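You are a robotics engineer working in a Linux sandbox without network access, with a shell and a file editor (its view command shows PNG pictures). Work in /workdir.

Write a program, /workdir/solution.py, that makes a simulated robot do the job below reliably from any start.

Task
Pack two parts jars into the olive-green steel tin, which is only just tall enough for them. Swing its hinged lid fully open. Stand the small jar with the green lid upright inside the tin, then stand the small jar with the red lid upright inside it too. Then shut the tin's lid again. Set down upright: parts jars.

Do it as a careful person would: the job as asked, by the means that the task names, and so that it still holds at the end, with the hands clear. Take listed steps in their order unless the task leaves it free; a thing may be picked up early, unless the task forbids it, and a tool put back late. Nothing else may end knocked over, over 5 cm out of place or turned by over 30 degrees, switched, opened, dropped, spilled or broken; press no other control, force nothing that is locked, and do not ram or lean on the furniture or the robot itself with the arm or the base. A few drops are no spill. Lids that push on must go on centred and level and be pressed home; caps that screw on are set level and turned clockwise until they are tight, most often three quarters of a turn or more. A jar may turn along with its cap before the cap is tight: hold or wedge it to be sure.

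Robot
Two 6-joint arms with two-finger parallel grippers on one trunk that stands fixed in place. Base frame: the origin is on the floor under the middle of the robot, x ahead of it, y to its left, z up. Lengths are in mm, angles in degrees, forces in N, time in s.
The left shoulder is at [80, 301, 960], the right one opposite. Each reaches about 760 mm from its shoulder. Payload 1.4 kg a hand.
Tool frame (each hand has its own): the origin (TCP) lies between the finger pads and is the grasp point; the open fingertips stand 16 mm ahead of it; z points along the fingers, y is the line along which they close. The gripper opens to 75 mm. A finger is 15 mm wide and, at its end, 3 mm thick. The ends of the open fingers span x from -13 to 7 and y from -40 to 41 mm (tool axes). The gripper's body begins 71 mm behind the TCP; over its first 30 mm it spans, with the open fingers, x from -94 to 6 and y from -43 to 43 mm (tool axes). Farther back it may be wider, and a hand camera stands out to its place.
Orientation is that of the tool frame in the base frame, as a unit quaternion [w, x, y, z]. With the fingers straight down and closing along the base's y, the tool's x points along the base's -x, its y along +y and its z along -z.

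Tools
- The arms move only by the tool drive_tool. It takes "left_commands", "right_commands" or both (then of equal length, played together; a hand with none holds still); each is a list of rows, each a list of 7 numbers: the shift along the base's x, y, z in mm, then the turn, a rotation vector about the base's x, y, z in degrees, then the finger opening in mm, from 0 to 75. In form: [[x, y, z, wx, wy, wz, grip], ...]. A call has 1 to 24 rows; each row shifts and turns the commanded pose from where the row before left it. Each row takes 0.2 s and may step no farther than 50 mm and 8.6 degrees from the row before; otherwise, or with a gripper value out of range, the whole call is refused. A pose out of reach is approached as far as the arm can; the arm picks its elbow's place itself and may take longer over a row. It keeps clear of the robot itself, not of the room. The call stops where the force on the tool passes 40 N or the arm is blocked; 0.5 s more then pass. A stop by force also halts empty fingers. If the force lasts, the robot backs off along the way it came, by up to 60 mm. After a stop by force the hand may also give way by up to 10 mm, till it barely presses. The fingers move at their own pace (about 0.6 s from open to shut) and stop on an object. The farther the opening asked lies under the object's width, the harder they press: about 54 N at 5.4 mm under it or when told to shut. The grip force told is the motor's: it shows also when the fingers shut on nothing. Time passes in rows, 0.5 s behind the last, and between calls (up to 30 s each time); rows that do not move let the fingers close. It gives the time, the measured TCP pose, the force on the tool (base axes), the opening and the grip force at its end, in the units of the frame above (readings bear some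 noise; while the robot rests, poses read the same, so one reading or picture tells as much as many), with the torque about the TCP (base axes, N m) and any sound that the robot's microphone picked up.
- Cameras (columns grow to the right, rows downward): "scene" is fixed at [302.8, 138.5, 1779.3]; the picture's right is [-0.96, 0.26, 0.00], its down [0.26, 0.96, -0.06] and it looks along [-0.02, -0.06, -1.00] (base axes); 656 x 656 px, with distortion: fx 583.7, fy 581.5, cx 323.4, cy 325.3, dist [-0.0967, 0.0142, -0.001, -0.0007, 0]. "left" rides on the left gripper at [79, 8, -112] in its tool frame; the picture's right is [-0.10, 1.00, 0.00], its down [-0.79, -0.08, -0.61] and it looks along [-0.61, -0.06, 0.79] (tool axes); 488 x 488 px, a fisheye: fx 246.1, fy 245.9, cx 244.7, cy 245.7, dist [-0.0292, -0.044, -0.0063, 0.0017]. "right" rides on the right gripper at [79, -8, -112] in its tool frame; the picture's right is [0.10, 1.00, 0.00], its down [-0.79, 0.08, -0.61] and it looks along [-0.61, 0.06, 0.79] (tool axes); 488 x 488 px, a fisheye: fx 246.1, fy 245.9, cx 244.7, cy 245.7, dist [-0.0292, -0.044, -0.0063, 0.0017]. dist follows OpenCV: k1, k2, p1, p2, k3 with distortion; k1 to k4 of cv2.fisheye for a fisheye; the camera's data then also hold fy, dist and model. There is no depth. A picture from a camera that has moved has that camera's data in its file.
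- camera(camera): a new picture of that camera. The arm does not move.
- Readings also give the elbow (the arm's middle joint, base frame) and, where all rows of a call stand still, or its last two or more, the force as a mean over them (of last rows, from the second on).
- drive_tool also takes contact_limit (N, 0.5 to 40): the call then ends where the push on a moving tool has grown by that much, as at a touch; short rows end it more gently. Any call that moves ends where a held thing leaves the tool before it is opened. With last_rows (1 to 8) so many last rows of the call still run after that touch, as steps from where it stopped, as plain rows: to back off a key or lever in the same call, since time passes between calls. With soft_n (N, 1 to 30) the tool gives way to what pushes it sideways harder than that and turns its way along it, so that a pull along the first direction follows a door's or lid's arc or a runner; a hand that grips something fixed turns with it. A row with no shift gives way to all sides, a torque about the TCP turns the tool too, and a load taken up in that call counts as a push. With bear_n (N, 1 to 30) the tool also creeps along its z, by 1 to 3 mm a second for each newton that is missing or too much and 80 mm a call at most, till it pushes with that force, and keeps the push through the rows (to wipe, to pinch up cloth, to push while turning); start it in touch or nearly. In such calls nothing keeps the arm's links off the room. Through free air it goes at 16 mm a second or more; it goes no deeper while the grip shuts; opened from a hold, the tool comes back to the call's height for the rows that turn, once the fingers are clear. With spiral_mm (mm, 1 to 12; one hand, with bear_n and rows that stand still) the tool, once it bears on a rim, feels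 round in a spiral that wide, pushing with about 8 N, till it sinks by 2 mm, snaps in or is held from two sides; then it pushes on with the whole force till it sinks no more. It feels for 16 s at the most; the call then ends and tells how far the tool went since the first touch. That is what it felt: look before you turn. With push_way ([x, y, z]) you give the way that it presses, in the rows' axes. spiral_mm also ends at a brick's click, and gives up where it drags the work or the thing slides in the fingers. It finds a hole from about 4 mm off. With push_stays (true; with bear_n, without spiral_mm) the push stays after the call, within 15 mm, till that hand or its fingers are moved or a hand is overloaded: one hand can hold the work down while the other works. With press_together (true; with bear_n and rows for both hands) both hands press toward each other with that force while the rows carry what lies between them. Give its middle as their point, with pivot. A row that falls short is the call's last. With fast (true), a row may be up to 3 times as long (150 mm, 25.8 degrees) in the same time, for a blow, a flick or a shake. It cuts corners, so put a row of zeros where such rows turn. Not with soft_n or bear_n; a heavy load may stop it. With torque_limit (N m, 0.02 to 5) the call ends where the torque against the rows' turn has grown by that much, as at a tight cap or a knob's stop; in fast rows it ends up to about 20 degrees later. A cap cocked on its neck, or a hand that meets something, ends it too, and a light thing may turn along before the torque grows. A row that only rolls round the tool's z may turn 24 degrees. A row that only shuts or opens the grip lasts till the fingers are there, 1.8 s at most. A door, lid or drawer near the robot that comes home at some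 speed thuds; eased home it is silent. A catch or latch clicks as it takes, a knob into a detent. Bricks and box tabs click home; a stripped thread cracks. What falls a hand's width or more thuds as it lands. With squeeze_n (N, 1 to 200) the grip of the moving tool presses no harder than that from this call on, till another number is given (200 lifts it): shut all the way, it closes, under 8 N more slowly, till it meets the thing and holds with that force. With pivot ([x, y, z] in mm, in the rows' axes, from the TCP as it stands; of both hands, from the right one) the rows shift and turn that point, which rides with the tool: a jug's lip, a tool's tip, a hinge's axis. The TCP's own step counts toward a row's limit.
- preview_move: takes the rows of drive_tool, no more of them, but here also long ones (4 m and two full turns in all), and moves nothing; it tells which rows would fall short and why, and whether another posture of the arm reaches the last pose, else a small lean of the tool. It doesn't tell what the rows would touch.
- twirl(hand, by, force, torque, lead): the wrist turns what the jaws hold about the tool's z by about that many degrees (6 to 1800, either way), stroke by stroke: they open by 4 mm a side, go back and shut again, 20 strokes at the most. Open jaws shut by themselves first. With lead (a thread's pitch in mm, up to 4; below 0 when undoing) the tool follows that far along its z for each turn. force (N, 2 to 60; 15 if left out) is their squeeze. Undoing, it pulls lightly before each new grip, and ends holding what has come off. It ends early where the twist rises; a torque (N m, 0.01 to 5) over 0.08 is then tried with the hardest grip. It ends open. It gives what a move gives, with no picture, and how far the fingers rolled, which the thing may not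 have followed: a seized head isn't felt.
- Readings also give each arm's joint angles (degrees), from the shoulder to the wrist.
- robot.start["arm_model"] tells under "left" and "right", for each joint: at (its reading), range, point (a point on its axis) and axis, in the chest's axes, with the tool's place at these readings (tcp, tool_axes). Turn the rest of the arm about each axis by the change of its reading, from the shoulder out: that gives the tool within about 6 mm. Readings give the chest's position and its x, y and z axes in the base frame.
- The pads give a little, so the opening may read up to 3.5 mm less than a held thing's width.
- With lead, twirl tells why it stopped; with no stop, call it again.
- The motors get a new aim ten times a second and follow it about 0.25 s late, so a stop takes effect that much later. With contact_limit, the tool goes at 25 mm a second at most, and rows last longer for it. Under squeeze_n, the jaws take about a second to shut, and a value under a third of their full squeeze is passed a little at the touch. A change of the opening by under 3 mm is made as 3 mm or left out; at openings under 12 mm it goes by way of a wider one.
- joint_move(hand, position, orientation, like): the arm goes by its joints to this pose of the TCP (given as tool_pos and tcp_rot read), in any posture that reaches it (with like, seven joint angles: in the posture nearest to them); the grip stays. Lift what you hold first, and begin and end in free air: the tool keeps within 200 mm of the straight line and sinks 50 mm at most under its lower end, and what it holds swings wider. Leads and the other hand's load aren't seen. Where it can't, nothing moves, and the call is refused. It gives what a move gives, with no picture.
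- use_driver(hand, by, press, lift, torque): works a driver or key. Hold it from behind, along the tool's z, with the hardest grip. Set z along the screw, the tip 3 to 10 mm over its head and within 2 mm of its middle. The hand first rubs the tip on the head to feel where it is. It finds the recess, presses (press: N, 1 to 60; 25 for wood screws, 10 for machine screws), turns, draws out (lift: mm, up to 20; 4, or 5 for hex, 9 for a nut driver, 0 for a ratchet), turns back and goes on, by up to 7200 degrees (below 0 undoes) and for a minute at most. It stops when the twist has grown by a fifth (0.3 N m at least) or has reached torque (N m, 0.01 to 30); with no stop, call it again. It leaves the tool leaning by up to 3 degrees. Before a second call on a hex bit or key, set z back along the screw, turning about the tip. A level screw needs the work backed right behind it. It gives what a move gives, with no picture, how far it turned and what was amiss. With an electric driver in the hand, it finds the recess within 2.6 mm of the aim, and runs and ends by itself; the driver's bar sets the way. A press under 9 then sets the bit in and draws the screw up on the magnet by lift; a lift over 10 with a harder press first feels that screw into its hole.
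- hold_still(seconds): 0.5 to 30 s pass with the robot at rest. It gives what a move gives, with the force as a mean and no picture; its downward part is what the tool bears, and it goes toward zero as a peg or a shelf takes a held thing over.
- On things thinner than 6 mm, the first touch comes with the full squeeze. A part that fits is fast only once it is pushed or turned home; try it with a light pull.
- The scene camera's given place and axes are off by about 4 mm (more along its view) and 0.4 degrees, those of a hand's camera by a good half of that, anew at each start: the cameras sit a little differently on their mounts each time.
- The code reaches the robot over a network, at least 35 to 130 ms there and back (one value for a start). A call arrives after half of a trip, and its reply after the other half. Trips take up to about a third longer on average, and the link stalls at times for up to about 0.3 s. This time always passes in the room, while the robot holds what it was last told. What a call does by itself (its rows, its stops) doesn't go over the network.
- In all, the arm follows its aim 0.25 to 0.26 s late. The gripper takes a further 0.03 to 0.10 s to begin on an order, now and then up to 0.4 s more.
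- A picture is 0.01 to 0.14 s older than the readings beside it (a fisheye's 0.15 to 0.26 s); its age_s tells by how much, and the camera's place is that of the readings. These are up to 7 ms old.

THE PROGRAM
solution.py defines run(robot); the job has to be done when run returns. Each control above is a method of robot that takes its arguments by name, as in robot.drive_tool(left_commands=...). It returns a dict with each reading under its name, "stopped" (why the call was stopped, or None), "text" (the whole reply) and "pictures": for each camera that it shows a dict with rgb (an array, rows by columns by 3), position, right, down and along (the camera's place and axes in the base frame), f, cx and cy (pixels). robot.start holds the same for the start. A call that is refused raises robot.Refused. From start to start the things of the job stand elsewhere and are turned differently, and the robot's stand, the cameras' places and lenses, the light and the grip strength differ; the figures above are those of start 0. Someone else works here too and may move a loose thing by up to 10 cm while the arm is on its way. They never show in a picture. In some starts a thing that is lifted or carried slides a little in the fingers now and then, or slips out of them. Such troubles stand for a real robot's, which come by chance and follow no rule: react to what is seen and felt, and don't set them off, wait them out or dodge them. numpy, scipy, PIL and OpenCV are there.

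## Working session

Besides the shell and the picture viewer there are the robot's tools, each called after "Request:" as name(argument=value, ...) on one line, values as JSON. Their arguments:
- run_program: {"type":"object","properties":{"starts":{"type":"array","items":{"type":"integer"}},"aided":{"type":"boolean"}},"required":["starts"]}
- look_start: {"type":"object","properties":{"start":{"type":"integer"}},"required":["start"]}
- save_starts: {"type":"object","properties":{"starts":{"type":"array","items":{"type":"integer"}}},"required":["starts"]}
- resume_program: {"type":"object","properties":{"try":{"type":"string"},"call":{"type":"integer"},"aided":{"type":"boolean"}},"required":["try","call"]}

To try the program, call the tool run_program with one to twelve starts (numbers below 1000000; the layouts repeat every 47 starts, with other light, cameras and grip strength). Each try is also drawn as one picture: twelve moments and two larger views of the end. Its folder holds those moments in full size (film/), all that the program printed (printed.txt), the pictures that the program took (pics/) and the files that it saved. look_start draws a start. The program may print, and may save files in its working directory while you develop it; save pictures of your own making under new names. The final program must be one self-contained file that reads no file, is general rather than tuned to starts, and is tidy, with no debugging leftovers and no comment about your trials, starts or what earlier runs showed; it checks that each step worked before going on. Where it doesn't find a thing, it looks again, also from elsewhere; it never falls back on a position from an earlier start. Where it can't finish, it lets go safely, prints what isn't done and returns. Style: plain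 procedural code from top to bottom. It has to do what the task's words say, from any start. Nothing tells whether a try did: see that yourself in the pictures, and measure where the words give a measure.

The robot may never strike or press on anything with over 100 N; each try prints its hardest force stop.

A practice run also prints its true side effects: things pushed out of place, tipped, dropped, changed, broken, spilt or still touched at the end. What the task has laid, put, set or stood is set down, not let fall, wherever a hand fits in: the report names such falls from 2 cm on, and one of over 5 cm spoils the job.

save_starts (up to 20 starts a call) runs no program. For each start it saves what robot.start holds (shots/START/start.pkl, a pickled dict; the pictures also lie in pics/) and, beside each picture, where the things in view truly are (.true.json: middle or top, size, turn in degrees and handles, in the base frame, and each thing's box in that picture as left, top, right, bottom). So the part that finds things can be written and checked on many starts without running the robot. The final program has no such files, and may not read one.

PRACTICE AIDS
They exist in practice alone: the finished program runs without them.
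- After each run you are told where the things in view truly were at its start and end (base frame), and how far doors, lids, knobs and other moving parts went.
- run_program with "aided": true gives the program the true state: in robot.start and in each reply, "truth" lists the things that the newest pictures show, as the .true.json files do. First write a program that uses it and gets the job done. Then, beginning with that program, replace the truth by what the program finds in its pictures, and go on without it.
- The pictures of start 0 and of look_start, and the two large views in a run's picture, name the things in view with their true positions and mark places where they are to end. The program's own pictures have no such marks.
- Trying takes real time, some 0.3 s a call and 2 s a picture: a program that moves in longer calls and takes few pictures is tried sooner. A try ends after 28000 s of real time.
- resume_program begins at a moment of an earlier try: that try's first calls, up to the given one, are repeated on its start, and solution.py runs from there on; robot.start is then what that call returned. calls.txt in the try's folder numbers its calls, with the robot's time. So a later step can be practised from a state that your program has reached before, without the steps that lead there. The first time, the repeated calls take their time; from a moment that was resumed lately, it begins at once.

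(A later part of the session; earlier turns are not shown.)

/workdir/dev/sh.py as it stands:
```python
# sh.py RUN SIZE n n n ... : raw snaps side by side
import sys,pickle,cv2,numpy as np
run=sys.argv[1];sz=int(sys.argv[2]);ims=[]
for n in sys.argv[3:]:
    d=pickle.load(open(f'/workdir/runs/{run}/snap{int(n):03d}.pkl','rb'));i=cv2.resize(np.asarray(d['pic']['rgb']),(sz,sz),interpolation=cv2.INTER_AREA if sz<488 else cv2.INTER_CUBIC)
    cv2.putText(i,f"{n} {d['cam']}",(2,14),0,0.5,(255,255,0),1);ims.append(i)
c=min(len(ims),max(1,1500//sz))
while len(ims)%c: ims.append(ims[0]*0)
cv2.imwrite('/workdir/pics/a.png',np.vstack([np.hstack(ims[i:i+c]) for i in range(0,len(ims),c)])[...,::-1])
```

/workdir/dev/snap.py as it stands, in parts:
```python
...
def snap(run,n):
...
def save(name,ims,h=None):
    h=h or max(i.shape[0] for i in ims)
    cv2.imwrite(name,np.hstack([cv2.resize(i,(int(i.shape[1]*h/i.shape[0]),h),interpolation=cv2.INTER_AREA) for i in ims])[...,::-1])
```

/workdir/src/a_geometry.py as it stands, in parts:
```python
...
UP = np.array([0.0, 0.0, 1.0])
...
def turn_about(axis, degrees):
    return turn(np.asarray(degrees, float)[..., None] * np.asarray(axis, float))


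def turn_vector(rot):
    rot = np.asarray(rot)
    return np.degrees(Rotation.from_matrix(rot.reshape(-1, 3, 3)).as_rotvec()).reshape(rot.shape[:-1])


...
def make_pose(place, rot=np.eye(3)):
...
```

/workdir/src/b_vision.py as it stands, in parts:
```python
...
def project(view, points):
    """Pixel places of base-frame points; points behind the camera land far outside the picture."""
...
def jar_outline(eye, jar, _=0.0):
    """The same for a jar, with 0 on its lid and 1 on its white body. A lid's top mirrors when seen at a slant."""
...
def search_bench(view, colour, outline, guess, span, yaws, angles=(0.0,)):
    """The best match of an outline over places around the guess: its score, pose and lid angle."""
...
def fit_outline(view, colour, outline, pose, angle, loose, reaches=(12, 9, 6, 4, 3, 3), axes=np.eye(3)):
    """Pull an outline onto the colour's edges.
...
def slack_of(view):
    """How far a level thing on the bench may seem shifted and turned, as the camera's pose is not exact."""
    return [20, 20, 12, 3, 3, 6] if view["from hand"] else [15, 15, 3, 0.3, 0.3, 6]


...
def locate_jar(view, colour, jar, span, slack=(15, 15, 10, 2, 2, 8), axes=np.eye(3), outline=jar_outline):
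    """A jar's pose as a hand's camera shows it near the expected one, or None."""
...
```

Request:
run_program(starts=[677176,103072,738374,591080,783453,697303,461364,936394])

```text
start 677176: the program ran to its end; ended at 199 s after 111 calls; force stops 0; side effects: none; picture: runs/033_start677176/film.png
truly, at the start (base frame, mm): battery tin lid middle [412.0, 159.0, 814.0], turned to -0.0 degrees (shut 0.0, open 100.0); M5 parts jar middle [476.0, 33.0, 777.0], turned -45.0 degrees; steel battery tin top [412.0, 153.0, 752.0], turned -175.0 degrees; M3 parts jar middle [235.0, 274.0, 777.0], turned -45.0 degrees; red jar lid middle [235.0, 274.0, 802.0], turned -45.0 degrees; steel battery tin middle [412.0, 153.0, 781.0], turned -175.0 degrees; circuit board middle [421.0, 392.0, 756.0], turned -53.0 degrees; circuit board middle [368.0, 445.0, 756.0], turned -39.0 degrees; blue jar lid middle [568.0, -30.0, 802.0], turned -45.0 degrees; parts dish middle [483.0, 344.0, 762.0], turned -45.0 degrees; M2 parts jar middle [568.0, -30.0, 777.0], turned -45.0 degrees; green jar lid middle [476.0, 33.0, 802.0], turned -45.0 degrees; radio throttle stick middle [571.0, 297.0, 811.0], turned to -25.0 degrees (shut -25.0, open 25.0); radio yaw gimbal middle [580.0, 305.0, 788.0], turned to 0.0 degrees (shut -25.0, open 25.0); radio arm switch middle [594.0, 337.0, 803.0], turned to -20.0 degrees (shut -20.0, open 20.0); solder wire tube middle [455.0, 537.0, 757.0], turned 25.0 degrees
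truly, at the end (base frame, mm): battery tin lid middle [412.0, 157.0, 814.0], turned to -0.0 degrees (shut 0.0, open 100.0); steel battery tin top [412.0, 151.0, 752.0], turned -174.0 degrees; M3 parts jar middle [439.0, 161.0, 779.0], turned 21.0 degrees; circuit board middle [368.0, 445.0, 756.0], turned -39.0 degrees; circuit board middle [421.0, 392.0, 756.0], turned -53.0 degrees; solder wire tube middle [455.0, 537.0, 757.0], turned 25.0 degrees; iron stand middle [375.0, 615.0, 775.0], turned -45.0 degrees; soldering iron cord middle [214.0, 647.0, 756.0]; parts dish middle [483.0, 344.0, 762.0], turned -45.0 degrees; nail brush middle [520.0, 499.0, 767.0], turned 35.0 degrees; green jar lid middle [374.0, 155.0, 804.0], turned -150.0 degrees; red jar lid middle [439.0, 161.0, 804.0], turned 21.0 degrees; radio throttle stick middle [571.0, 297.0, 811.0], turned to -25.0 degrees (shut -25.0, open 25.0); steel battery tin middle [412.0, 151.0, 781.0], turned -174.0 degrees; insulating tape middle [573.0, 431.0, 759.0], turned -45.0 degrees; brass wool middle [513.0, 633.0, 769.0], slid to -0.0 (shut 0.0, open 7.0)
truly, parts that move: battery tin lid turns from 0 (shut) to 100 (open) degrees: -0 at the start, -0 to 100 on the way, -0 at the end; radio throttle stick turns from -25 (shut) to 25 (open) degrees: -25 at the start, -25 to -25 on the way, -25 at the end; radio yaw gimbal turns from -25 (shut) to 25 (open) degrees: 0 at the start, 0 to 0 on the way, 0 at the end; radio arm switch turns from -20 (shut) to 20 (open) degrees: -20 at the start, -20 to -20 on the way, -20 at the end; soldering station switch turns from -20 (shut) to 20 (open) degrees: -20 at the start, -20 to -20 on the way, -20 at the end; radio power button slides from 0 (shut) to 2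 (open) mm: -0 at the start, -0 to -0 on the way, -0 at the end; radio pitch stick turns from -25 (shut) to 25 (open) degrees: -0 at the start, -0 to -0 on the way, -0 at the end; radio roll gimbal turns from -25 (shut) to 25 (open) degrees: 0 at the start, 0 to 0 on the way, 0 at the end
Done: both jars stand in the tin and its lid is shut.

start 103072: the program ran to its end; ended at 297 s after 154 calls; force stops 0; side effects: none; picture: runs/033_start103072/film.png
truly, at the start (base frame, mm): battery tin lid middle [545.0, 69.0, 814.0], turned to -0.0 degrees (shut 0.0, open 100.0); M5 parts jar middle [636.0, -85.0, 777.0], turned -45.0 degrees; M3 parts jar middle [396.0, 156.0, 777.0], turned -45.0 degrees; red jar lid middle [396.0, 156.0, 802.0], turned -45.0 degrees; circuit board middle [421.0, 393.0, 756.0], turned -53.0 degrees; parts dish middle [483.0, 345.0, 762.0], turned -45.0 degrees; steel battery tin middle [550.0, 72.0, 781.0], turned -53.0 degrees; radio throttle stick middle [571.0, 297.0, 811.0], turned to -25.0 degrees (shut -25.0, open 25.0); circuit board middle [368.0, 446.0, 756.0], turned -39.0 degrees; radio yaw gimbal middle [580.0, 306.0, 788.0], turned to 0.0 degrees (shut -25.0, open 25.0); radio power button middle [609.0, 270.0, 792.0], slid to -0.0 (shut 0.0, open 2.0); radio arm switch middle [594.0, 337.0, 803.0], turned to -20.0 degrees (shut -20.0, open 20.0); radio controller middle [614.0, 275.0, 774.0], turned -45.0 degrees; radio pitch stick middle [645.0, 241.0, 814.0], turned to -0.0 degrees (shut -25.0, open 25.0); green jar lid middle [636.0, -85.0, 802.0], turned -45.0 degrees; radio roll gimbal middle [645.0, 241.0, 788.0], turned to 0.0 degrees (shut -25.0, open 25.0)
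truly, at the end (base frame, mm): battery tin lid middle [544.0, 69.0, 814.0], turned to -0.0 degrees (shut 0.0, open 100.0); steel battery tin top [549.0, 73.0, 752.0], turned -51.0 degrees; circuit board middle [368.0, 446.0, 756.0], turned -39.0 degrees; circuit board middle [421.0, 393.0, 756.0], turned -53.0 degrees; solder wire tube middle [455.0, 537.0, 757.0], turned 25.0 degrees; parts dish middle [483.0, 345.0, 762.0], turned -45.0 degrees; nail brush middle [520.0, 499.0, 767.0], turned 35.0 degrees; radio throttle stick middle [571.0, 297.0, 811.0], turned to -25.0 degrees (shut -25.0, open 25.0); insulating tape middle [573.0, 432.0, 759.0], turned -45.0 degrees; radio arm switch middle [594.0, 337.0, 803.0], turned to -20.0 degrees (shut -20.0, open 20.0); radio yaw gimbal middle [580.0, 306.0, 788.0], turned to 0.0 degrees (shut -25.0, open 25.0); radio power button middle [609.0, 270.0, 792.0], slid to -0.0 (shut 0.0, open 2.0)
truly, parts that move: battery tin lid turns from 0 (shut) to 100 (open) degrees: -0 at the start, -0 to 99 on the way, -0 at the end; radio throttle stick turns from -25 (shut) to 25 (open) degrees: -25 at the start, -25 to -25 on the way, -25 at the end; radio yaw gimbal turns from -25 (shut) to 25 (open) degrees: 0 at the start, 0 to 0 on the way, 0 at the end; radio power button slides from 0 (shut) to 2 (open) mm: -0 at the start, -0 to -0 on the way, -0 at the end; radio arm switch turns from -20 (shut) to 20 (open) degrees: -20 at the start, -20 to -20 on the way, -20 at the end; radio pitch stick turns from -25 (shut) to 25 (open) degrees: -0 at the start, -0 to -0 on the way, -0 at the end; radio roll gimbal turns from -25 (shut) to 25 (open) degrees: 0 at the start, 0 to 0 on the way, 0 at the end; soldering station switch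 turns from -20 (shut) to 20 (open) degrees: -20 at the start, -20 to -20 on the way, -20 at the end
Done: both jars stand in the tin and its lid is shut.

start 738374: the program ran to its end; ended at 204 s after 111 calls; force stops 0; side effects: none; picture: runs/033_start738374/film.png
truly, at the start (base frame, mm): battery tin lid middle [496.0, -16.0, 814.0], turned to -0.0 degrees (shut 0.0, open 100.0); M5 parts jar middle [559.0, -191.0, 777.0], turned -45.0 degrees; M3 parts jar middle [319.0, 49.0, 777.0], turned -45.0 degrees; red jar lid middle [319.0, 49.0, 802.0], turned -45.0 degrees; radio throttle stick middle [465.0, 262.0, 811.0], turned to -25.0 degrees (shut -25.0, open 25.0); steel battery tin middle [499.0, -11.0, 781.0], turned -39.0 degrees; parts dish middle [377.0, 309.0, 762.0], turned -45.0 degrees; radio power button middle [503.0, 235.0, 792.0], slid to -0.0 (shut 0.0, open 2.0); radio yaw gimbal middle [474.0, 270.0, 788.0], turned to 0.0 degrees (shut -25.0, open 25.0); radio pitch stick middle [539.0, 205.0, 814.0], turned to -0.0 degrees (shut -25.0, open 25.0); radio controller middle [508.0, 240.0, 774.0], turned -45.0 degrees; circuit board middle [315.0, 357.0, 756.0], turned -53.0 degrees; radio roll gimbal middle [539.0, 205.0, 788.0], turned to 0.0 degrees (shut -25.0, open 25.0); green jar lid middle [559.0, -191.0, 802.0], turned -45.0 degrees; battery checker middle [576.0, 82.0, 766.0], turned 45.0 degrees; circuit board middle [261.0, 410.0, 756.0], turned -39.0 degrees
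truly, at the end (base frame, mm): battery tin lid middle [510.0, -21.0, 814.0], turned to -0.0 degrees (shut 0.0, open 100.0); steel battery tin top [513.0, -16.0, 752.0], turned -35.0 degrees; circuit board middle [261.0, 410.0, 756.0], turned -39.0 degrees; soldering iron middle [277.0, 588.0, 790.0], turned 45.0 degrees; circuit board middle [315.0, 357.0, 756.0], turned -53.0 degrees; solder wire tube middle [349.0, 501.0, 757.0], turned 25.0 degrees; nail brush middle [413.0, 463.0, 767.0], turned 35.0 degrees; iron stand middle [268.0, 580.0, 775.0], turned -45.0 degrees; parts dish middle [377.0, 309.0, 762.0], turned -45.0 degrees; brass wool middle [406.0, 598.0, 769.0], slid to -0.0 (shut 0.0, open 7.0); insulating tape middle [467.0, 396.0, 759.0], turned -45.0 degrees; soldering station switch middle [269.0, 720.0, 833.0], turned to -20.0 degrees (shut -20.0, open 20.0); radio throttle stick middle [465.0, 262.0, 811.0], turned to -25.0 degrees (shut -25.0, open 25.0); brass wool tip cleaner middle [406.0, 598.0, 761.0], turned -45.0 degrees; soldering iron cord middle [107.0, 612.0, 756.0]; radio yaw gimbal middle [474.0, 270.0, 788.0], turned to 0.0 degrees (shut -25.0, open 25.0)
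truly, parts that move: battery tin lid turns from 0 (shut) to 100 (open) degrees: -0 at the start, -0 to 98.5 on the way, -0 at the end; radio throttle stick turns from -25 (shut) to 25 (open) degrees: -25 at the start, -25 to -25 on the way, -25 at the end; radio power button slides from 0 (shut) to 2 (open) mm: -0 at the start, -0 to -0 on the way, -0 at the end; radio yaw gimbal turns from -25 (shut) to 25 (open) degrees: 0 at the start, 0 to 0 on the way, 0 at the end; radio pitch stick turns from -25 (shut) to 25 (open) degrees: -0 at the start, -0 to -0 on the way, -0 at the end; radio roll gimbal turns from -25 (shut) to 25 (open) degrees: 0 at the start, 0 to 0 on the way, 0 at the end; brass wool slides from 0 (shut) to 7 (open) mm: -0 at the start, -0 to -0 on the way, -0 at the end; soldering station switch turns from -20 (shut) to 20 (open) degrees: -20 at the start, -20 to -20 on the way, -20 at the end
Done: both jars stand in the tin and its lid is shut.

start 591080: the program ran to its end; ended at 217 s after 119 calls; force stops 0; side effects: none; picture: runs/033_start591080/film.png
truly, at the start (base frame, mm): battery tin lid middle [508.0, -40.0, 814.0], turned to -0.0 degrees (shut 0.0, open 100.0); M5 parts jar middle [556.0, -188.0, 777.0], turned -45.0 degrees; M3 parts jar middle [315.0, 52.0, 777.0], turned -45.0 degrees; red jar lid middle [315.0, 52.0, 802.0], turned -45.0 degrees; radio throttle stick middle [465.0, 262.0, 811.0], turned to -25.0 degrees (shut -25.0, open 25.0); green jar lid middle [556.0, -188.0, 802.0], turned -45.0 degrees; steel battery tin middle [503.0, -42.0, 781.0], turned 106.0 degrees; radio power button middle [503.0, 235.0, 792.0], slid to -0.0 (shut 0.0, open 2.0); radio pitch stick middle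 [539.0, 205.0, 814.0], turned to -0.0 degrees (shut -25.0, open 25.0); radio yaw gimbal middle [474.0, 270.0, 788.0], turned to 0.0 degrees (shut -25.0, open 25.0); parts dish middle [377.0, 309.0, 762.0], turned -45.0 degrees; radio controller middle [508.0, 240.0, 774.0], turned -45.0 degrees; radio roll gimbal middle [539.0, 205.0, 788.0], turned to 0.0 degrees (shut -25.0, open 25.0); radio arm switch middle [488.0, 302.0, 803.0], turned to -20.0 degrees (shut -20.0, open 20.0); circuit board middle [315.0, 357.0, 756.0], turned -53.0 degrees; battery checker middle [576.0, 82.0, 766.0], turned 45.0 degrees
truly, at the end (base frame, mm): battery tin lid middle [505.0, -44.0, 814.0], turned to -0.0 degrees (shut 0.0, open 100.0); M5 parts jar middle [515.0, -83.0, 779.0], turned 59.0 degrees; steel battery tin top [499.0, -45.0, 752.0], turned 105.0 degrees; M3 parts jar middle [498.0, -14.0, 779.0], turned 2.0 degrees; circuit board middle [261.0, 410.0, 756.0], turned -39.0 degrees; soldering iron middle [277.0, 588.0, 790.0], turned 45.0 degrees; solder wire tube middle [349.0, 501.0, 757.0], turned 25.0 degrees; circuit board middle [315.0, 357.0, 756.0], turned -53.0 degrees; nail brush middle [413.0, 463.0, 767.0], turned 35.0 degrees; iron stand middle [268.0, 580.0, 775.0], turned -45.0 degrees; parts dish middle [377.0, 309.0, 762.0], turned -45.0 degrees; brass wool middle [406.0, 598.0, 769.0], slid to -0.0 (shut 0.0, open 7.0); insulating tape middle [467.0, 396.0, 759.0], turned -45.0 degrees; soldering station switch middle [269.0, 720.0, 833.0], turned to -20.0 degrees (shut -20.0, open 20.0); brass wool tip cleaner middle [406.0, 598.0, 761.0], turned -45.0 degrees; radio throttle stick middle [465.0, 262.0, 811.0], turned to -25.0 degrees (shut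 -25.0, open 25.0)
truly, parts that move: battery tin lid turns from 0 (shut) to 100 (open) degrees: -0 at the start, -0 to 100 on the way, -0 at the end; radio throttle stick turns from -25 (shut) to 25 (open) degrees: -25 at the start, -25 to -25 on the way, -25 at the end; radio power button slides from 0 (shut) to 2 (open) mm: -0 at the start, -0 to -0 on the way, -0 at the end; radio pitch stick turns from -25 (shut) to 25 (open) degrees: -0 at the start, -0 to -0 on the way, -0 at the end; radio yaw gimbal turns from -25 (shut) to 25 (open) degrees: 0 at the start, 0 to 0 on the way, 0 at the end; radio roll gimbal turns from -25 (shut) to 25 (open) degrees: 0 at the start, 0 to 0 on the way, 0 at the end; radio arm switch turns from -20 (shut) to 20 (open) degrees: -20 at the start, -20 to -20 on the way, -20 at the end; brass wool slides from 0 (shut) to 7 (open) mm: -0 at the start, -0 to -0 on the way, -0 at the end
Done: both jars stand in the tin and its lid is shut.

start 783453: the program ran to its end; ended at 311 s after 178 calls; force stops 0; side effects: none; picture: runs/033_start783453/film.png
truly, at the start (base frame, mm): battery tin lid middle [497.0, 5.0, 814.0], turned to -0.0 degrees (shut 0.0, open 100.0); M5 parts jar middle [682.0, -39.0, 777.0], turned -45.0 degrees; M3 parts jar middle [442.0, 202.0, 777.0], turned -45.0 degrees; red jar lid middle [442.0, 202.0, 802.0], turned -45.0 degrees; steel battery tin middle [501.0, 10.0, 781.0], turned -37.0 degrees; circuit board middle [421.0, 392.0, 756.0], turned -53.0 degrees; parts dish middle [483.0, 344.0, 762.0], turned -45.0 degrees; radio throttle stick middle [571.0, 297.0, 811.0], turned to -25.0 degrees (shut -25.0, open 25.0); circuit board middle [368.0, 445.0,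 756.0], turned -39.0 degrees; radio yaw gimbal middle [580.0, 305.0, 788.0], turned to 0.0 degrees (shut -25.0, open 25.0); radio power button middle [610.0, 270.0, 792.0], slid to -0.0 (shut 0.0, open 2.0); radio controller middle [614.0, 275.0, 774.0], turned -45.0 degrees; radio pitch stick middle [645.0, 240.0, 814.0], turned to -0.0 degrees (shut -25.0, open 25.0); radio roll gimbal middle [645.0, 240.0, 788.0], turned to 0.0 degrees (shut -25.0, open 25.0)
truly, at the end (base frame, mm): battery tin lid middle [501.0, 0.0, 814.0], turned to -0.0 degrees (shut 0.0, open 100.0); steel battery tin top [504.0, 5.0, 752.0], turned -36.0 degrees; circuit board middle [368.0, 445.0, 756.0], turned -39.0 degrees; circuit board middle [421.0, 392.0, 756.0], turned -53.0 degrees; soldering iron middle [384.0, 624.0, 790.0], turned 45.0 degrees; solder wire tube middle [455.0, 537.0, 757.0], turned 25.0 degrees; iron stand middle [375.0, 615.0, 775.0], turned -45.0 degrees; soldering iron cord middle [214.0, 647.0, 756.0]; parts dish middle [483.0, 344.0, 762.0], turned -45.0 degrees; nail brush middle [520.0, 499.0, 767.0], turned 35.0 degrees; radio throttle stick middle [571.0, 297.0, 811.0], turned to -25.0 degrees (shut -25.0, open 25.0); insulating tape middle [573.0, 431.0, 759.0], turned -45.0 degrees; brass wool middle [513.0, 633.0, 769.0], slid to -0.0 (shut 0.0, open 7.0); radio yaw gimbal middle [580.0, 305.0, 788.0], turned to 0.0 degrees (shut -25.0, open 25.0); brass wool tip cleaner middle [513.0, 633.0, 761.0], turned -45.0 degrees; radio power button middle [610.0, 270.0, 792.0], slid to -0.0 (shut 0.0, open 2.0)
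truly, parts that move: battery tin lid turns from 0 (shut) to 100 (open) degrees: -0 at the start, -0 to 100 on the way, -0 at the end; radio throttle stick turns from -25 (shut) to 25 (open) degrees: -25 at the start, -25 to -25 on the way, -25 at the end; radio yaw gimbal turns from -25 (shut) to 25 (open) degrees: 0 at the start, 0 to 0 on the way, 0 at the end; radio power button slides from 0 (shut) to 2 (open) mm: -0 at the start, -0 to -0 on the way, -0 at the end; radio pitch stick turns from -25 (shut) to 25 (open) degrees: -0 at the start, -0 to -0 on the way, -0 at the end; radio roll gimbal turns from -25 (shut) to 25 (open) degrees: 0 at the start, 0 to 0 on the way, 0 at the end; soldering station switch turns from -20 (shut) to 20 (open) degrees: -20 at the start, -20 to -20 on the way, -20 at the end; brass wool slides from 0 (shut) to 7 (open) mm: -0 at the start, -0 to -0 on the way, -0 at the end
Done: both jars stand in the tin and its lid is shut.

start 697303: the program ran to its end; ended at 187 s after 111 calls; force stops 0; side effects: none; picture: runs/033_start697303/film.png
truly, at the start (base frame, mm): battery tin lid middle [462.0, -76.0, 814.0], turned to -0.0 degrees (shut 0.0, open 100.0); M5 parts jar middle [637.0, -199.0, 777.0], turned -45.0 degrees; M3 parts jar middle [397.0, 42.0, 777.0], turned -45.0 degrees; red jar lid middle [397.0, 42.0, 802.0], turned -45.0 degrees; steel battery tin middle [461.0, -82.0, 781.0], turned 172.0 degrees; green jar lid middle [637.0, -199.0, 802.0], turned -45.0 degrees; radio throttle stick middle [536.0, 262.0, 811.0], turned to -25.0 degrees (shut -25.0, open 25.0); parts dish middle [448.0, 309.0, 762.0], turned -45.0 degrees; circuit board middle [385.0, 357.0, 756.0],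 turned -53.0 degrees; radio yaw gimbal middle [544.0, 270.0, 788.0], turned to 0.0 degrees (shut -25.0, open 25.0); radio power button middle [574.0, 235.0, 792.0], slid to -0.0 (shut 0.0, open 2.0); radio pitch stick middle [610.0, 205.0, 814.0], turned to -0.0 degrees (shut -25.0, open 25.0); radio controller middle [579.0, 239.0, 774.0], turned -45.0 degrees; radio arm switch middle [559.0, 302.0, 803.0], turned to -20.0 degrees (shut -20.0, open 20.0); radio roll gimbal middle [610.0, 205.0, 788.0], turned to 0.0 degrees (shut -25.0, open 25.0); circuit board middle [332.0, 410.0, 756.0], turned -39.0 degrees
truly, at the end (base frame, mm): battery tin lid middle [462.0, -77.0, 814.0], turned to -0.0 degrees (shut 0.0, open 100.0); M3 parts jar middle [488.0, -80.0, 779.0], turned -94.0 degrees; circuit board middle [332.0, 410.0, 756.0], turned -39.0 degrees; soldering iron middle [348.0, 588.0, 790.0], turned 45.0 degrees; circuit board middle [385.0, 357.0, 756.0], turned -53.0 degrees; solder wire tube middle [420.0, 501.0, 757.0], turned 25.0 degrees; iron stand middle [339.0, 580.0, 775.0], turned -45.0 degrees; soldering iron cord middle [178.0, 612.0, 756.0]; nail brush middle [484.0, 463.0, 767.0], turned 35.0 degrees; parts dish middle [448.0, 309.0, 762.0], turned -45.0 degrees; brass wool middle [477.0, 598.0, 769.0], slid to -0.0 (shut 0.0, open 7.0); brass wool tip cleaner middle [477.0, 598.0, 761.0], turned -45.0 degrees; insulating tape middle [537.0, 396.0, 759.0], turned -45.0 degrees; radio throttle stick middle [536.0, 262.0, 811.0], turned to -25.0 degrees (shut -25.0, open 25.0); radio arm switch middle [559.0, 302.0, 803.0], turned to -20.0 degrees (shut -20.0, open 20.0); radio yaw gimbal middle [544.0, 270.0, 788.0], turned to 0.0 degrees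 (shut -25.0, open 25.0)
truly, parts that move: battery tin lid turns from 0 (shut) to 100 (open) degrees: -0 at the start, -0 to 100 on the way, -0 at the end; radio throttle stick turns from -25 (shut) to 25 (open) degrees: -25 at the start, -25 to -25 on the way, -25 at the end; radio yaw gimbal turns from -25 (shut) to 25 (open) degrees: 0 at the start, 0 to 0 on the way, 0 at the end; radio power button slides from 0 (shut) to 2 (open) mm: -0 at the start, -0 to -0 on the way, -0 at the end; radio pitch stick turns from -25 (shut) to 25 (open) degrees: -0 at the start, -0 to -0 on the way, -0 at the end; radio arm switch turns from -20 (shut) to 20 (open) degrees: -20 at the start, -20 to -20 on the way, -20 at the end; radio roll gimbal turns from -25 (shut) to 25 (open) degrees: 0 at the start, 0 to 0 on the way, 0 at the end; brass wool slides from 0 (shut) to 7 (open) mm: -0 at the start, -0 to -0 on the way, -0 at the end
Done: both jars stand in the tin and its lid is shut.

start 461364: the program ran to its end; ended at 210 s after 127 calls; force stops 0; side effects: none; picture: runs/033_start461364/film.png
truly, at the start (base frame, mm): battery tin lid middle [529.0, -74.0, 814.0], turned to -0.0 degrees (shut 0.0, open 100.0); M5 parts jar middle [684.0, -108.0, 777.0], turned -45.0 degrees; M3 parts jar middle [443.0, 132.0, 777.0], turned -45.0 degrees; red jar lid middle [443.0, 132.0, 802.0], turned -45.0 degrees; circuit board middle [456.0, 357.0, 756.0], turned -53.0 degrees; parts dish middle [518.0, 309.0, 762.0], turned -45.0 degrees; circuit board middle [403.0, 410.0, 756.0], turned -39.0 degrees; radio throttle stick middle [607.0, 262.0, 811.0], turned to -25.0 degrees (shut -25.0, open 25.0); steel battery tin middle [530.0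, -68.0, 781.0], turned -4.0 degrees; radio yaw gimbal middle [615.0, 270.0, 788.0], turned to 0.0 degrees (shut -25.0, open 25.0); radio power button middle [645.0, 235.0, 792.0], slid to -0.0 (shut 0.0, open 2.0); radio controller middle [649.0, 240.0, 774.0], turned -45.0 degrees; radio pitch stick middle [680.0, 205.0, 814.0], turned to -0.0 degrees (shut -25.0, open 25.0); radio roll gimbal middle [680.0, 205.0, 788.0], turned to 0.0 degrees (shut -25.0, open 25.0)
truly, at the end (base frame, mm): battery tin lid middle [527.0, -69.0, 814.0], turned to -0.0 degrees (shut 0.0, open 100.0); circuit board middle [403.0, 410.0, 756.0], turned -39.0 degrees; soldering iron middle [419.0, 589.0, 790.0], turned 45.0 degrees; soldering iron cord middle [249.0, 612.0, 756.0]; iron stand middle [410.0, 580.0, 775.0], turned -45.0 degrees; circuit board middle [456.0, 357.0, 756.0], turned -53.0 degrees; solder wire tube middle [490.0, 501.0, 757.0], turned 25.0 degrees; nail brush middle [555.0, 463.0, 767.0], turned 35.0 degrees; parts dish middle [518.0, 309.0, 762.0], turned -45.0 degrees; brass wool middle [548.0, 598.0, 769.0], slid to -0.0 (shut 0.0, open 7.0); brass wool tip cleaner middle [548.0, 598.0, 761.0], turned -45.0 degrees; soldering station middle [410.0, 764.0, 785.0], turned -45.0 degrees; insulating tape middle [608.0, 396.0, 759.0], turned -45.0 degrees; radio throttle stick middle [607.0, 262.0, 811.0], turned to -25.0 degrees (shut -25.0, open 25.0)
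truly, parts that move: battery tin lid turns from 0 (shut) to 100 (open) degrees: -0 at the start, -0 to 100 on the way, -0 at the end; radio throttle stick turns from -25 (shut) to 25 (open) degrees: -25 at the start, -25 to -25 on the way, -25 at the end; radio yaw gimbal turns from -25 (shut) to 25 (open) degrees: 0 at the start, 0 to 0 on the way, 0 at the end; radio power button slides from 0 (shut) to 2 (open) mm: -0 at the start, -0 to -0 on the way, -0 at the end; radio pitch stick turns from -25 (shut) to 25 (open) degrees: -0 at the start, -0 to -0 on the way, -0 at the end; radio roll gimbal turns from -25 (shut) to 25 (open) degrees: 0 at the start, 0 to 0 on the way, 0 at the end; soldering station switch turns from -20 (shut) to 20 (open) degrees: -20 at the start, -20 to -20 on the way, -20 at the end; brass wool slides from 0 (shut) to 7 (open) mm: -0 at the start, -0 to -0 on the way, -0 at the end
Done: both jars stand in the tin and its lid is shut.

start 936394: the program ran to its end; ended at 201 s after 117 calls; force stops 0; side effects: none; picture: runs/033_start936394/film.png
truly, at the start (base frame, mm): battery tin lid middle [449.0, 128.0, 814.0], turned to -0.0 degrees (shut 0.0, open 100.0); M5 parts jar middle [545.0, -36.0, 777.0], turned -45.0 degrees; M3 parts jar middle [305.0, 204.0, 777.0], turned -45.0 degrees; red jar lid middle [305.0, 204.0, 802.0], turned -45.0 degrees; steel battery tin middle [450.0, 122.0, 781.0], turned -161.0 degrees; green jar lid middle [545.0, -36.0, 802.0], turned -45.0 degrees; circuit board middle [421.0, 392.0, 756.0], turned -53.0 degrees; parts dish middle [483.0, 344.0, 762.0], turned -45.0 degrees; radio throttle stick middle [571.0, 297.0, 811.0], turned to -25.0 degrees (shut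 -25.0, open 25.0); circuit board middle [368.0, 445.0, 756.0], turned -39.0 degrees; radio yaw gimbal middle [580.0, 305.0, 788.0], turned to 0.0 degrees (shut -25.0, open 25.0); radio power button middle [610.0, 270.0, 792.0], slid to -0.0 (shut 0.0, open 2.0); radio arm switch middle [594.0, 337.0, 803.0], turned to -20.0 degrees (shut -20.0, open 20.0); radio controller middle [614.0, 275.0, 774.0], turned -45.0 degrees; radio pitch stick middle [645.0, 240.0, 814.0], turned to -0.0 degrees (shut -25.0, open 25.0); blue jar lid middle [637.0, -100.0, 802.0], turned -45.0 degrees
truly, at the end (base frame, mm): battery tin lid middle [448.0, 122.0, 814.0], turned to -0.0 degrees (shut 0.0, open 100.0); M5 parts jar middle [415.0, 114.0, 779.0], turned -50.0 degrees; M3 parts jar middle [479.0, 135.0, 779.0], turned 84.0 degrees; circuit board middle [368.0, 445.0, 756.0], turned -39.0 degrees; soldering iron middle [384.0, 624.0, 790.0], turned 45.0 degrees; circuit board middle [421.0, 392.0, 756.0], turned -53.0 degrees; solder wire tube middle [455.0, 537.0, 757.0], turned 25.0 degrees; iron stand middle [375.0, 615.0, 775.0], turned -45.0 degrees; parts dish middle [483.0, 344.0, 762.0], turned -45.0 degrees; nail brush middle [520.0, 499.0, 767.0], turned 35.0 degrees; radio throttle stick middle [571.0, 297.0, 811.0], turned to -25.0 degrees (shut -25.0, open 25.0); insulating tape middle [573.0, 431.0, 759.0], turned -45.0 degrees; brass wool middle [513.0, 633.0, 769.0], slid to -0.0 (shut 0.0, open 7.0); radio arm switch middle [594.0, 337.0, 803.0], turned to -20.0 degrees (shut -20.0, open 20.0); brass wool tip cleaner middle [513.0, 633.0, 761.0], turned -45.0 degrees; radio yaw gimbal middle [580.0, 305.0, 788.0], turned to 0.0 degrees (shut -25.0, open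 25.0)
truly, parts that move: battery tin lid turns from 0 (shut) to 100 (open) degrees: -0 at the start, -0 to 100 on the way, -0 at the end; radio throttle stick turns from -25 (shut) to 25 (open) degrees: -25 at the start, -25 to -25 on the way, -25 at the end; radio yaw gimbal turns from -25 (shut) to 25 (open) degrees: 0 at the start, 0 to 0 on the way, 0 at the end; radio power button slides from 0 (shut) to 2 (open) mm: -0 at the start, -0 to -0 on the way, -0 at the end; radio arm switch turns from -20 (shut) to 20 (open) degrees: -20 at the start, -20 to -20 on the way, -20 at the end; radio pitch stick turns from -25 (shut) to 25 (open) degrees: -0 at the start, -0 to -0 on the way, -0 at the end; soldering station switch turns from -20 (shut) to 20 (open) degrees: -20 at the start, -20 to -20 on the way, -20 at the end; brass wool slides from 0 (shut) to 7 (open) mm: -0 at the start, -0 to -0 on the way, -0 at the end
Done: both jars stand in the tin and its lid is shut.
```

```bash
cd /workdir; python3 dev/brief.py runs/033_* | cut -c1-330; wc -l /tmp/m1.txt /tmp/m2.txt; grep -h "BAD\|CRASH\|Error" /tmp/m1.txt /tmp/m2.txt | cut -c1-220
```

```text
033_start103072 . S pin@56 led@62 . S pin@93 led@109 . S [NOTE transfer green right 0.92 stand_in_tin 45.00] gri44.4@141 low44.4@158 . S [NOTE transfer red left 0.09 stand_in_tin 15.00] gri44.4@193 low44.4@212 . S pin@243 [HEARD heard: thud] led@255 . S pin@281 led@287 . S END 296.5 cpu 48.85
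033_start461364 . S pin@34 led@46 . S [NOTE transfer green right 0.94 stand_in_tin 50.00] gri43.8@78 low43.8@97 . S [NOTE transfer red right 0.31 stand_in_tin 35.00] gri43.8@137 low43.8@156 . S pin@186 [HEARD heard: thud] led@197 . S END 210.4 cpu 9.92
033_start591080 . S pin@31 led@47 . S [NOTE transfer green right 0.50 stand_in_tin 25.00] gri44.4@84 low44.0@102 . S [NOTE transfer red left 0.23 stand_in_tin 25.00] gri44.0@138 low44.0@155 . S pin@191 [HEARD heard: thud] led@205 . S END 216.6 cpu 16.08
033_start677176 . S pin@27 led@39 . S [NOTE transfer green right 1.05 stand_in_tin 45.00] gri44.0@76 low44.0@95 . S [NOTE transfer red left 0.22 stand_in_tin -0.00] gri43.4@131 low43.4@146 . S pin@173 [HEARD heard: thud] led@186 . S END 198.5 cpu 10.73
033_start697303 . S pin@26 led@38 . S [NOTE transfer green right 0.54 stand_in_tin 35.00] gri44.0@70 low44.0@87 . S [NOTE transfer red right 0.09 stand_in_tin 15.00] gri44.7@121 low44.7@137 . S pin@164 led@178 . S END 187.3 cpu 11.14
033_start738374 . S pin@30 led@46 . S [NOTE transfer green right 0.61 stand_in_tin 40.00] gri44.6@79 tin?0.85/0.31@85.9 low42.5@94 . S [NOTE transfer red left 0.18 stand_in_tin 25.00] gri44.6@128 low44.6@148 . S pin@180 [HEARD heard: thud] led@193 . S END 203.8 cpu 11.41
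033_start783453 . S pin@30 tin?0.62/0.69@38.8 led@44 [STOPPED None out of reach, approached as far as the arm can: row 1 (ro] [NOTE joint_move] . S [HEARD heard: thud] pin@79 led@95 . S [NOTE transfer green right 1.84 stand_in_tin 50.00] . S [NOTE transfer green right 2.56 stand_in_tin 50.00] gri42.9@153 tin?1.00/0.27@160.3 low4
033_start936394 . S pin@33 led@47 . S [NOTE transfer green right 0.46 stand_in_tin 30.00] gri43.4@80 low43.4@96 . S [NOTE transfer red left 0.09 stand_in_tin 15.00] gri44.2@131 low44.2@150 . S pin@178 [HEARD heard: thud] led@189 . S END 201.4 cpu 10.87
  12 /tmp/m1.txt
  19 /tmp/m2.txt
  31 total
301 21 BAD t69 cpu40 p1 g1 drop green h197 out lying @63 [] Not done, as no hand can take the green jar into the tin: the green jar does not stand in the tin, the red jar does not stand in the tin, the lid is not shut.
```

```bash
cd /workdir && grep -v "travel\|SNAP" runs/033_start783453/log.txt | cut -c1-200 | head -48; grep -n "SNAP" runs/033_start783453/log.txt | head -8
```

```text
   9.0 survey () ([495.2 13.5] -36.70 0.81) {green:[677.1 -34.7 808. ] red:[436.9 207.4 808. ] blue:[769.2 -98.3 808. ]} ()
   9.0 tin place 2.58
  17.3 locate_tin 0.96 0.87 [ -2.4 -18.6 3.2] [-3.8 1.3 1.7] 0.67
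  17.3 calibrate left [0. 0.2 0.3 0.6 2.3 2.6]
  23.2 locate_tin 0.97 0.84 [0.9 1.2 0.9] [-0.4 0. -0.1] 0.81
  30.3 pinch True 5.70 [ 1.8 -0.5 0.3]
  38.8 locate_tin 0.62 0.69 [26. 11.3 -1.5] [3.1 0.3 8.4] 75.13
  44.5 led True 5.70 [-6. -2.7 5.7]
  46.4 STOPPED None out of reach, approached as far as the arm can: row 1 (row 1: the arm can't take that pose from this posture; short by 0.0 mm and 3.0 degrees) right_t
  46.4 NOTE joint_move
  50.1 locate_tin 0.83 0.90 [20.6 14.6 -2.9] [ 2. -1.5 10.9] 81.70
  56.6 survey () ([521.1 13.3] -25.48 -0.49) {green:[677.1 -34.7 808. ] red:[436.9 207.4 808. ] blue:[769.2 -98.2 808. ]} ()
  56.6 tin place 2.36
  56.6 HEARD heard: thud
  65.9 locate_tin 0.96 0.95 [ 0.2 -3. 1.7] [-1.4 1.1 -0.4] 0.04
  65.9 calibrate left [-0.1 0.3 0.4 0.5 3. 2.7]
  72.6 locate_tin 0.95 0.85 [ 1.7 3.1 -0.3] [-0. -0.4 0.5] 0.34
  79.7 pinch True 5.30 [0.7 0.5 0.7]
  89.2 locate_tin 0.95 0.67 [16. 9.2 -2.1] [ 1. -1.6 8.4] 79.12
  95.0 led True 5.70 [-1.6 -2.3 -0.6]
  99.4 locate_tin 0.93 0.99 [ 1.3 0.9 -2.2] [ 0.5 -0.3 1.2] 98.48
 106.0 survey () ([543.1 13.6] -16.60 101.75) {green:[677.1 -34.7 808. ] red:[436.9 207.4 808. ] blue:[769.2 -98.3 808. ]} ()
 106.0 NOTE transfer green right 1.84 stand_in_tin 50.00
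 114.0 locate_jar green 1.00 1.00 [18.7 2.2 -3.6] [0.6 1.1 0. ]
 119.0 locate_jar green 1.00 1.00 [37.9 4.2 -4.2] [-0. -0.2 0. ]
 128.2 survey () ([541.3 12.5] -15.91 99.78) {green:[677.1 -34.7 808. ] red:[436.8 207.4 808. ] blue:[769.2 -98.2 808. ]} ()
 128.2 NOTE transfer green right 2.56 stand_in_tin 50.00
 136.3 locate_jar green 0.90 1.00 [11.2 2. -0.9] [ 1.2 0.1 -0. ]
 142.9 locate_jar green 0.86 1.00 [-0.3 -0.3 1. ] [ 0.6 0.1 -0. ]
 153.9 grip True 42.90 57.80 [ 0.2 0.6 -0.4]
 160.3 locate_jar green 1.00 1.00 [0.1 0.7 0.1] [ 1.3 1.2 -0.2]
 160.3 locate_tin 1.00 0.27 [6.6 1.6 2.1] [ 1.4 1.3 -0.5] 99.12
 160.3 calibrate right [ 0.3 0.2 0.2 -0.5 -0.8 -1. ]
 160.3 release 0.57
 168.9 lowered True 42.60 [ 0.6 1.2 -1.4] (-0.30 -0.20 3.30)
 174.7 locate_jar green 1.00 1.00 [ 0.4 0.1 -0.1] [ 0.5 -1.2 0. ]
 181.2 survey () ([540.9 12.6] -15.47 99.85) {green:[573.9 9. 808. ] red:[436.8 207.5 808. ] blue:[769.2 -98.3 808. ]} (green)
 181.2 NOTE transfer red left 0.18 stand_in_tin 25.00
 189.0 locate_jar red 1.00 1.00 [ 0.6 1.4 -1.7] [-1.1 0. 0. ]
 192.8 locate_jar red 1.00 1.00 [-0.6 0.1 -0.1] [-1.3 -0.1 0. ]
 202.9 grip True 44.10 55.80 [-1.6 -1.3 -2.3]
 211.0 locate_jar red 0.92 1.00 [-0.8 -2.5 -1.1] [ 0.4 -0.6 -0. ]
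 211.0 locate_tin 1.00 0.59 [4. 4. 0.8] [-0.7 -0.2 -0.3] 99.66
 211.0 calibrate left [-0.2 0.3 0.4 0.7 3.2 2.5]
 211.0 release 0.16
 218.5 lowered True 44.10 [ 0.1 -1.8 -2. ] (3.30 -3.30 2.80)
 224.2 locate_jar red 1.00 1.00 [-0.1 -1.9 0.5] [ 0.4 1. -0. ]
 230.9 survey () ([541.4 12.2] -16.01 99.35) {green:[574. 9. 808.] red:[508.1 14. 808. ] blue:[769.2 -98.3 808. ]} (green red)
3:   9.0 SNAP 1 scene call 3
7:  17.3 SNAP 2 left call 6
10:  23.2 SNAP 3 left call 12
13:  38.8 SNAP 4 left call 20
18:  50.1 SNAP 5 left call 26
21:  56.6 SNAP 6 scene call 29
26:  65.9 SNAP 7 left call 32
29:  72.6 SNAP 8 left call 39
```

```bash
cd /workdir && grep -n -A14 "106.0 NOTE" runs/033_start783453/log.txt | cut -c1-200; grep -n "" runs/033_start783453/calls.txt | sed -n 50,66p | cut -c1-160; python3 - <<'EOF'
import pickle,numpy as np
np.set_printoptions(precision=1,suppress=True,linewidth=200)
for n in (12,13,15,16):
    d=pickle.load(open(f'/workdir/runs/033_start783453/snap{n:03d}.pkl','rb'))
    r=d['r']; print(n,d['cam'],r['t'],r['right_tool_pos'],r['right_joint angles'],r['right_force'],np.array(d['pic']['position']),d['pic'].get('age_s'))
EOF
```

```text
40: 106.0 NOTE transfer green right 1.84 stand_in_tin 50.00
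41- 106.0 travel right 1.00 79.70 13.06 13.06 [[ 324. -419. 1005.] [ 523. -360. 982.] [ 627. -64. 878.] [ 628. -53. 838.]]
42- 114.0 SNAP 12 right call 59
43- 114.0 locate_jar green 1.00 1.00 [18.7 2.2 -3.6] [0.6 1.1 0. ]
44- 119.0 SNAP 13 right call 63
45- 119.0 locate_jar green 1.00 1.00 [37.9 4.2 -4.2] [-0. -0.2 0. ]
46- 121.8 travel right 1.00 18.02 18.02 79.75 [[ 659. -126. 919.] [ 501. -372. 968.] [ 403. -423. 1019.] [ 260. -440. 1017.]]
47- 128.2 SNAP 14 scene call 67
48- 128.2 survey () ([541.3 12.5] -15.91 99.78) {green:[677.1 -34.7 808. ] red:[436.8 207.4 808. ] blue:[769.2 -98.2 808. ]} ()
49- 128.2 NOTE transfer green right 2.56 stand_in_tin 50.00
50- 128.2 travel right 1.00 79.72 13.86 13.86 [[ 357. -433. 996.] [ 518. -364. 986.] [ 639. -103. 910.] [ 632. -61. 838.]]
51- 136.3 SNAP 15 right call 71
52- 136.3 locate_jar green 0.90 1.00 [11.2 2. -0.9] [ 1.2 0.1 -0. ]
53- 142.9 SNAP 16 right call 77
54- 142.9 locate_jar green 0.86 1.00 [-0.3 -0.3 1. ] [ 0.6 0.1 -0. ]
50:50 98.6 s drive_tool
51:51 99.4 s drive_tool
52:52 99.5 s camera
53:53 105.2 s drive_tool
54:54 106.0 s drive_tool
55:55 106.0 s camera
56:56 112.2 s drive_tool
57:57 113.2 s drive_tool
58:58 114.0 s drive_tool
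59:59 114.1 s camera
60:60 117.2 s drive_tool
61:61 118.2 s drive_tool
62:62 119.0 s drive_tool
63:63 119.0 s camera
64:64 121.8 s drive_tool
65:65 127.3 s drive_tool
66:66 128.2 s drive_tool
12 right 114.0 [629.1, -54.9, 837.2] [23.9, 53.0, 0.0, 72.2, 5.3, 92.8, 2.5] [1.1, 1.3, 1.9] [ 503.6 -110.   849.7] 0.228
13 right 119.0 [670.2, -41.4, 811.9] [23.5, 66.9, 0.0, 51.4, 11.7, 92.7, 2.3] [3.8, 3.3, -0.3] [544.2 -96.1 823.3] 0.224
15 right 136.3 [631.9, -61.3, 838.0] [21.2, 53.1, 0.0, 71.8, 5.8, 83.0, -5.8] [-0.3, -0.4, 1.9] [ 518.1 -137.8  849.9] 0.218
16 right 142.9 [665.6, -46.8, 816.2] [21.4, 64.6, 0.0, 55.0, 10.5, 83.4, -5.5] [1.7, 0.7, 2.2] [ 551.  -122.7  827. ] 0.221
```

```bash
cd /workdir && python3 dev/sh.py runs/033_start783453 420 12 13 16 >/dev/null; cat dev/snap.py | head -20
```

```text
exec(open('/workdir/dev/vt.py').read())
def LOG(*a): pass
DEV_FIND=False
for _n in ('c_planning','d_motion'): exec(open(f'/workdir/src/{_n}.py').read())
def snap(run,n):
    d=pickle.load(open(f'/workdir/runs/{run}/snap{n:03d}.pkl','rb'))
    for h in HANDS: JOINT_ERROR[h]=d['err'][h]
    class R:
        Refused=KeyError
        def drive_tool(self,**k): return d["r"]
        def camera(self,camera): return {'pictures':{camera:d['pic']}}
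    rig={"robot":R(),"reading":d["r"],"opening":{h:0 for h in HANDS},"trim":{},"aim":{}}
    return look(rig,d['cam']),d,rig
def things(d):
    t=d['truth'];t=t.get('things',t) if isinstance(t,dict) else t
    return t
def save(name,ims,h=None):
    h=h or max(i.shape[0] for i in ims)
    cv2.imwrite(name,np.hstack([cv2.resize(i,(int(i.shape[1]*h/i.shape[0]),h),interpolation=cv2.INTER_AREA) for i in ims])[...,::-1])Traceback (most recent call last):
  File "/workdir/dev/sh.py", line 5, in <module>
    d=pickle.load(open(f'/workdir/runs/{run}/snap{int(n):03d}.pkl','rb'));i=cv2.resize(np.asarray(d['pic']['rgb']),(sz,sz),interpolation=cv2.INTER_AREA if sz<488 else cv2.INTER_CUBIC)
                  ~~~~^^^^^^^^^^^^^^^^^^^^^^^^^^^^^^^^^^^^^^^^^^^^^^^^^^
FileNotFoundError: [Errno 2] No such file or directory: '/workdir/runs/runs/033_start783453/snap012.pkl'
```

View /workdir/pics/a.png

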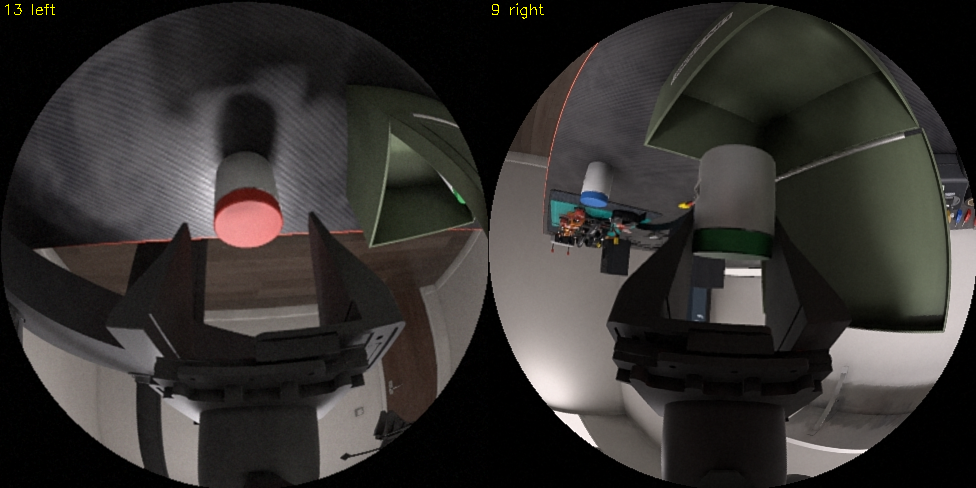

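```bash
cd /workdir && python3 - <<'EOF'
exec(open('/workdir/dev/snap.py').read())
ims=[]
for n,known in ((12,[677.1,-34.7,808]),(13,[695.8,-32.5,804.4]),(16,[688.3,-32.7,807])):
    v,d,rig=snap('033_start783453',n)
    im=np.array(d['pic']['rgb']).copy(); im=np.clip(im*1.5,0,255).astype(np.uint8)
    big=cv2.resize(im,None,fx=2,fy=2,interpolation=cv2.INTER_CUBIC)
    jar=make_pose(known)
    f=locate_jar(v,'green',jar,45 if n==12 else 12)
    for J,c in ((make_pose([688.3,-32.7,807]),(255,255,0)),(f,(255,0,255))):
        p=project(v,jar_outline(v['position'],J)[0])
        for x,y in p: cv2.circle(big,(int(2*x+.5),int(2*y+.5)),1,c,-1)
    print(n,f[:3,3])
    ims.append(big[200:620,300:700])
save('/workdir/pics/a.png',ims)
EOF
```

```text
12 [695.7 -32.6 804.4]
13 [733.8 -28.3 800.2]
16 [687.6 -33.4 808.3]
```

View /workdir/pics/a.png

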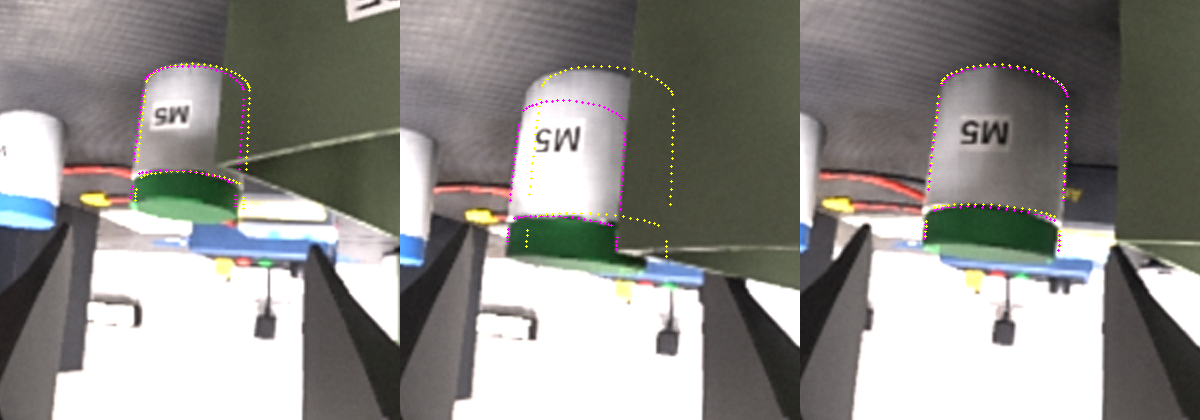

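```bash
cd /workdir && python3 - <<'EOF'
import glob,re,numpy as np
v=[]
for f in sorted(glob.glob('runs/02[1-9]*/log.txt')+glob.glob('runs/03*/log.txt')):
    L=open(f).read().splitlines(); k=None
    for l in L:
        if 'NOTE transfer' in l: k=0
        elif ' grip ' in l or ' survey ' in l: k=None
        elif 'locate_jar' in l and k is not None:
            k+=1
            m=re.findall(r'\[([^\]]*)\]',l); d=np.array(m[0].split(),float); t=l.split()
            if k==2 and float(t[3])>.66: v.append((np.linalg.norm(d),f[5:20],l[:70]))
v.sort(reverse=True); print(len(v)); [print(round(a,1),b,c) for a,b,c in v[:8]]
EOF
python3 - <<'EOF'
exec(open('/workdir/dev/snap.py').read())
v,d,rig=snap('033_start783453',4)
tin=make_pose([495.2-2,13.5-6,750],turn_about(UP,-36.7+1))
for yawsets in ([(-8,-5),(-2,0,2),(5,8)],[(11,14)]):
  for yaws in yawsets:
    g=search_bench(v,'olive',tin_outline,tin,30,yaws,[90,82,74,98])[1:]
    p,a,m,s=fit_outline(v,'olive',tin_outline,*g,slack_of(v)+[8.0])
    print(yaws,(p-tin)[:3,3].round(1),turn_vector(p[:3,:3]@tin[:3,:3].T).round(1),round(a,1),round(m,2),round(s,2))
EOF
```

```text
125
38.4 033_start783453  119.0 locate_jar green 1.00 1.00 [37.9 4.2 -4.2] [-0. -0.2 0. ]
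14.4 021_start879445   64.2 locate_jar green 0.91 1.00 [ 8.5 11.6 -1. ] [-0.6 -1.1 0. ]
4.6 023_start910172  139.5 locate_jar red 1.00 1.00 [ 4. -1.2 -2. ] [0.5 3.2 0. ]
4.5 024_start910172  160.1 locate_jar red 1.00 1.00 [ 3.4 -2.3 -1.9] [0.7 3. 0. ]
4.4 021_start725465   68.7 locate_jar green 1.00 1.00 [ 2.8 -3.3 -0.9] [-1.7 -0.8 0. ]
4.3 028_start408216   96.3 locate_jar green 1.00 1.00 [ 0.5 4.2 -0.5] [ 1.2 0.1 -0. ]
4.1 024_start209540  156.8 locate_jar red 1.00 1.00 [ 2. -3.6 0.4] [ 0.9 -0.1 -0. ]
3.8 028_start480412  140.6 locate_jar green 1.00 1.00 [-1.6 -3.2 1.3] [ 2.8 -3.1 -0. ]
(-8, -5) [23.4 19.9  0.5] [ 0.2 -1.3  9. ] 73.4 0.86 0.69
(-2, 0, 2) [24.3 19.4  0.6] [ 0.1 -1.5  8.9] 73.4 0.89 0.69
(5, 8) [23.4 19.9  0.4] [ 0.2 -1.3  9.1] 73.5 0.89 0.69
(11, 14) [23.5 19.8  0.4] [ 0.2 -1.3  9.1] 73.5 0.88 0.69
```

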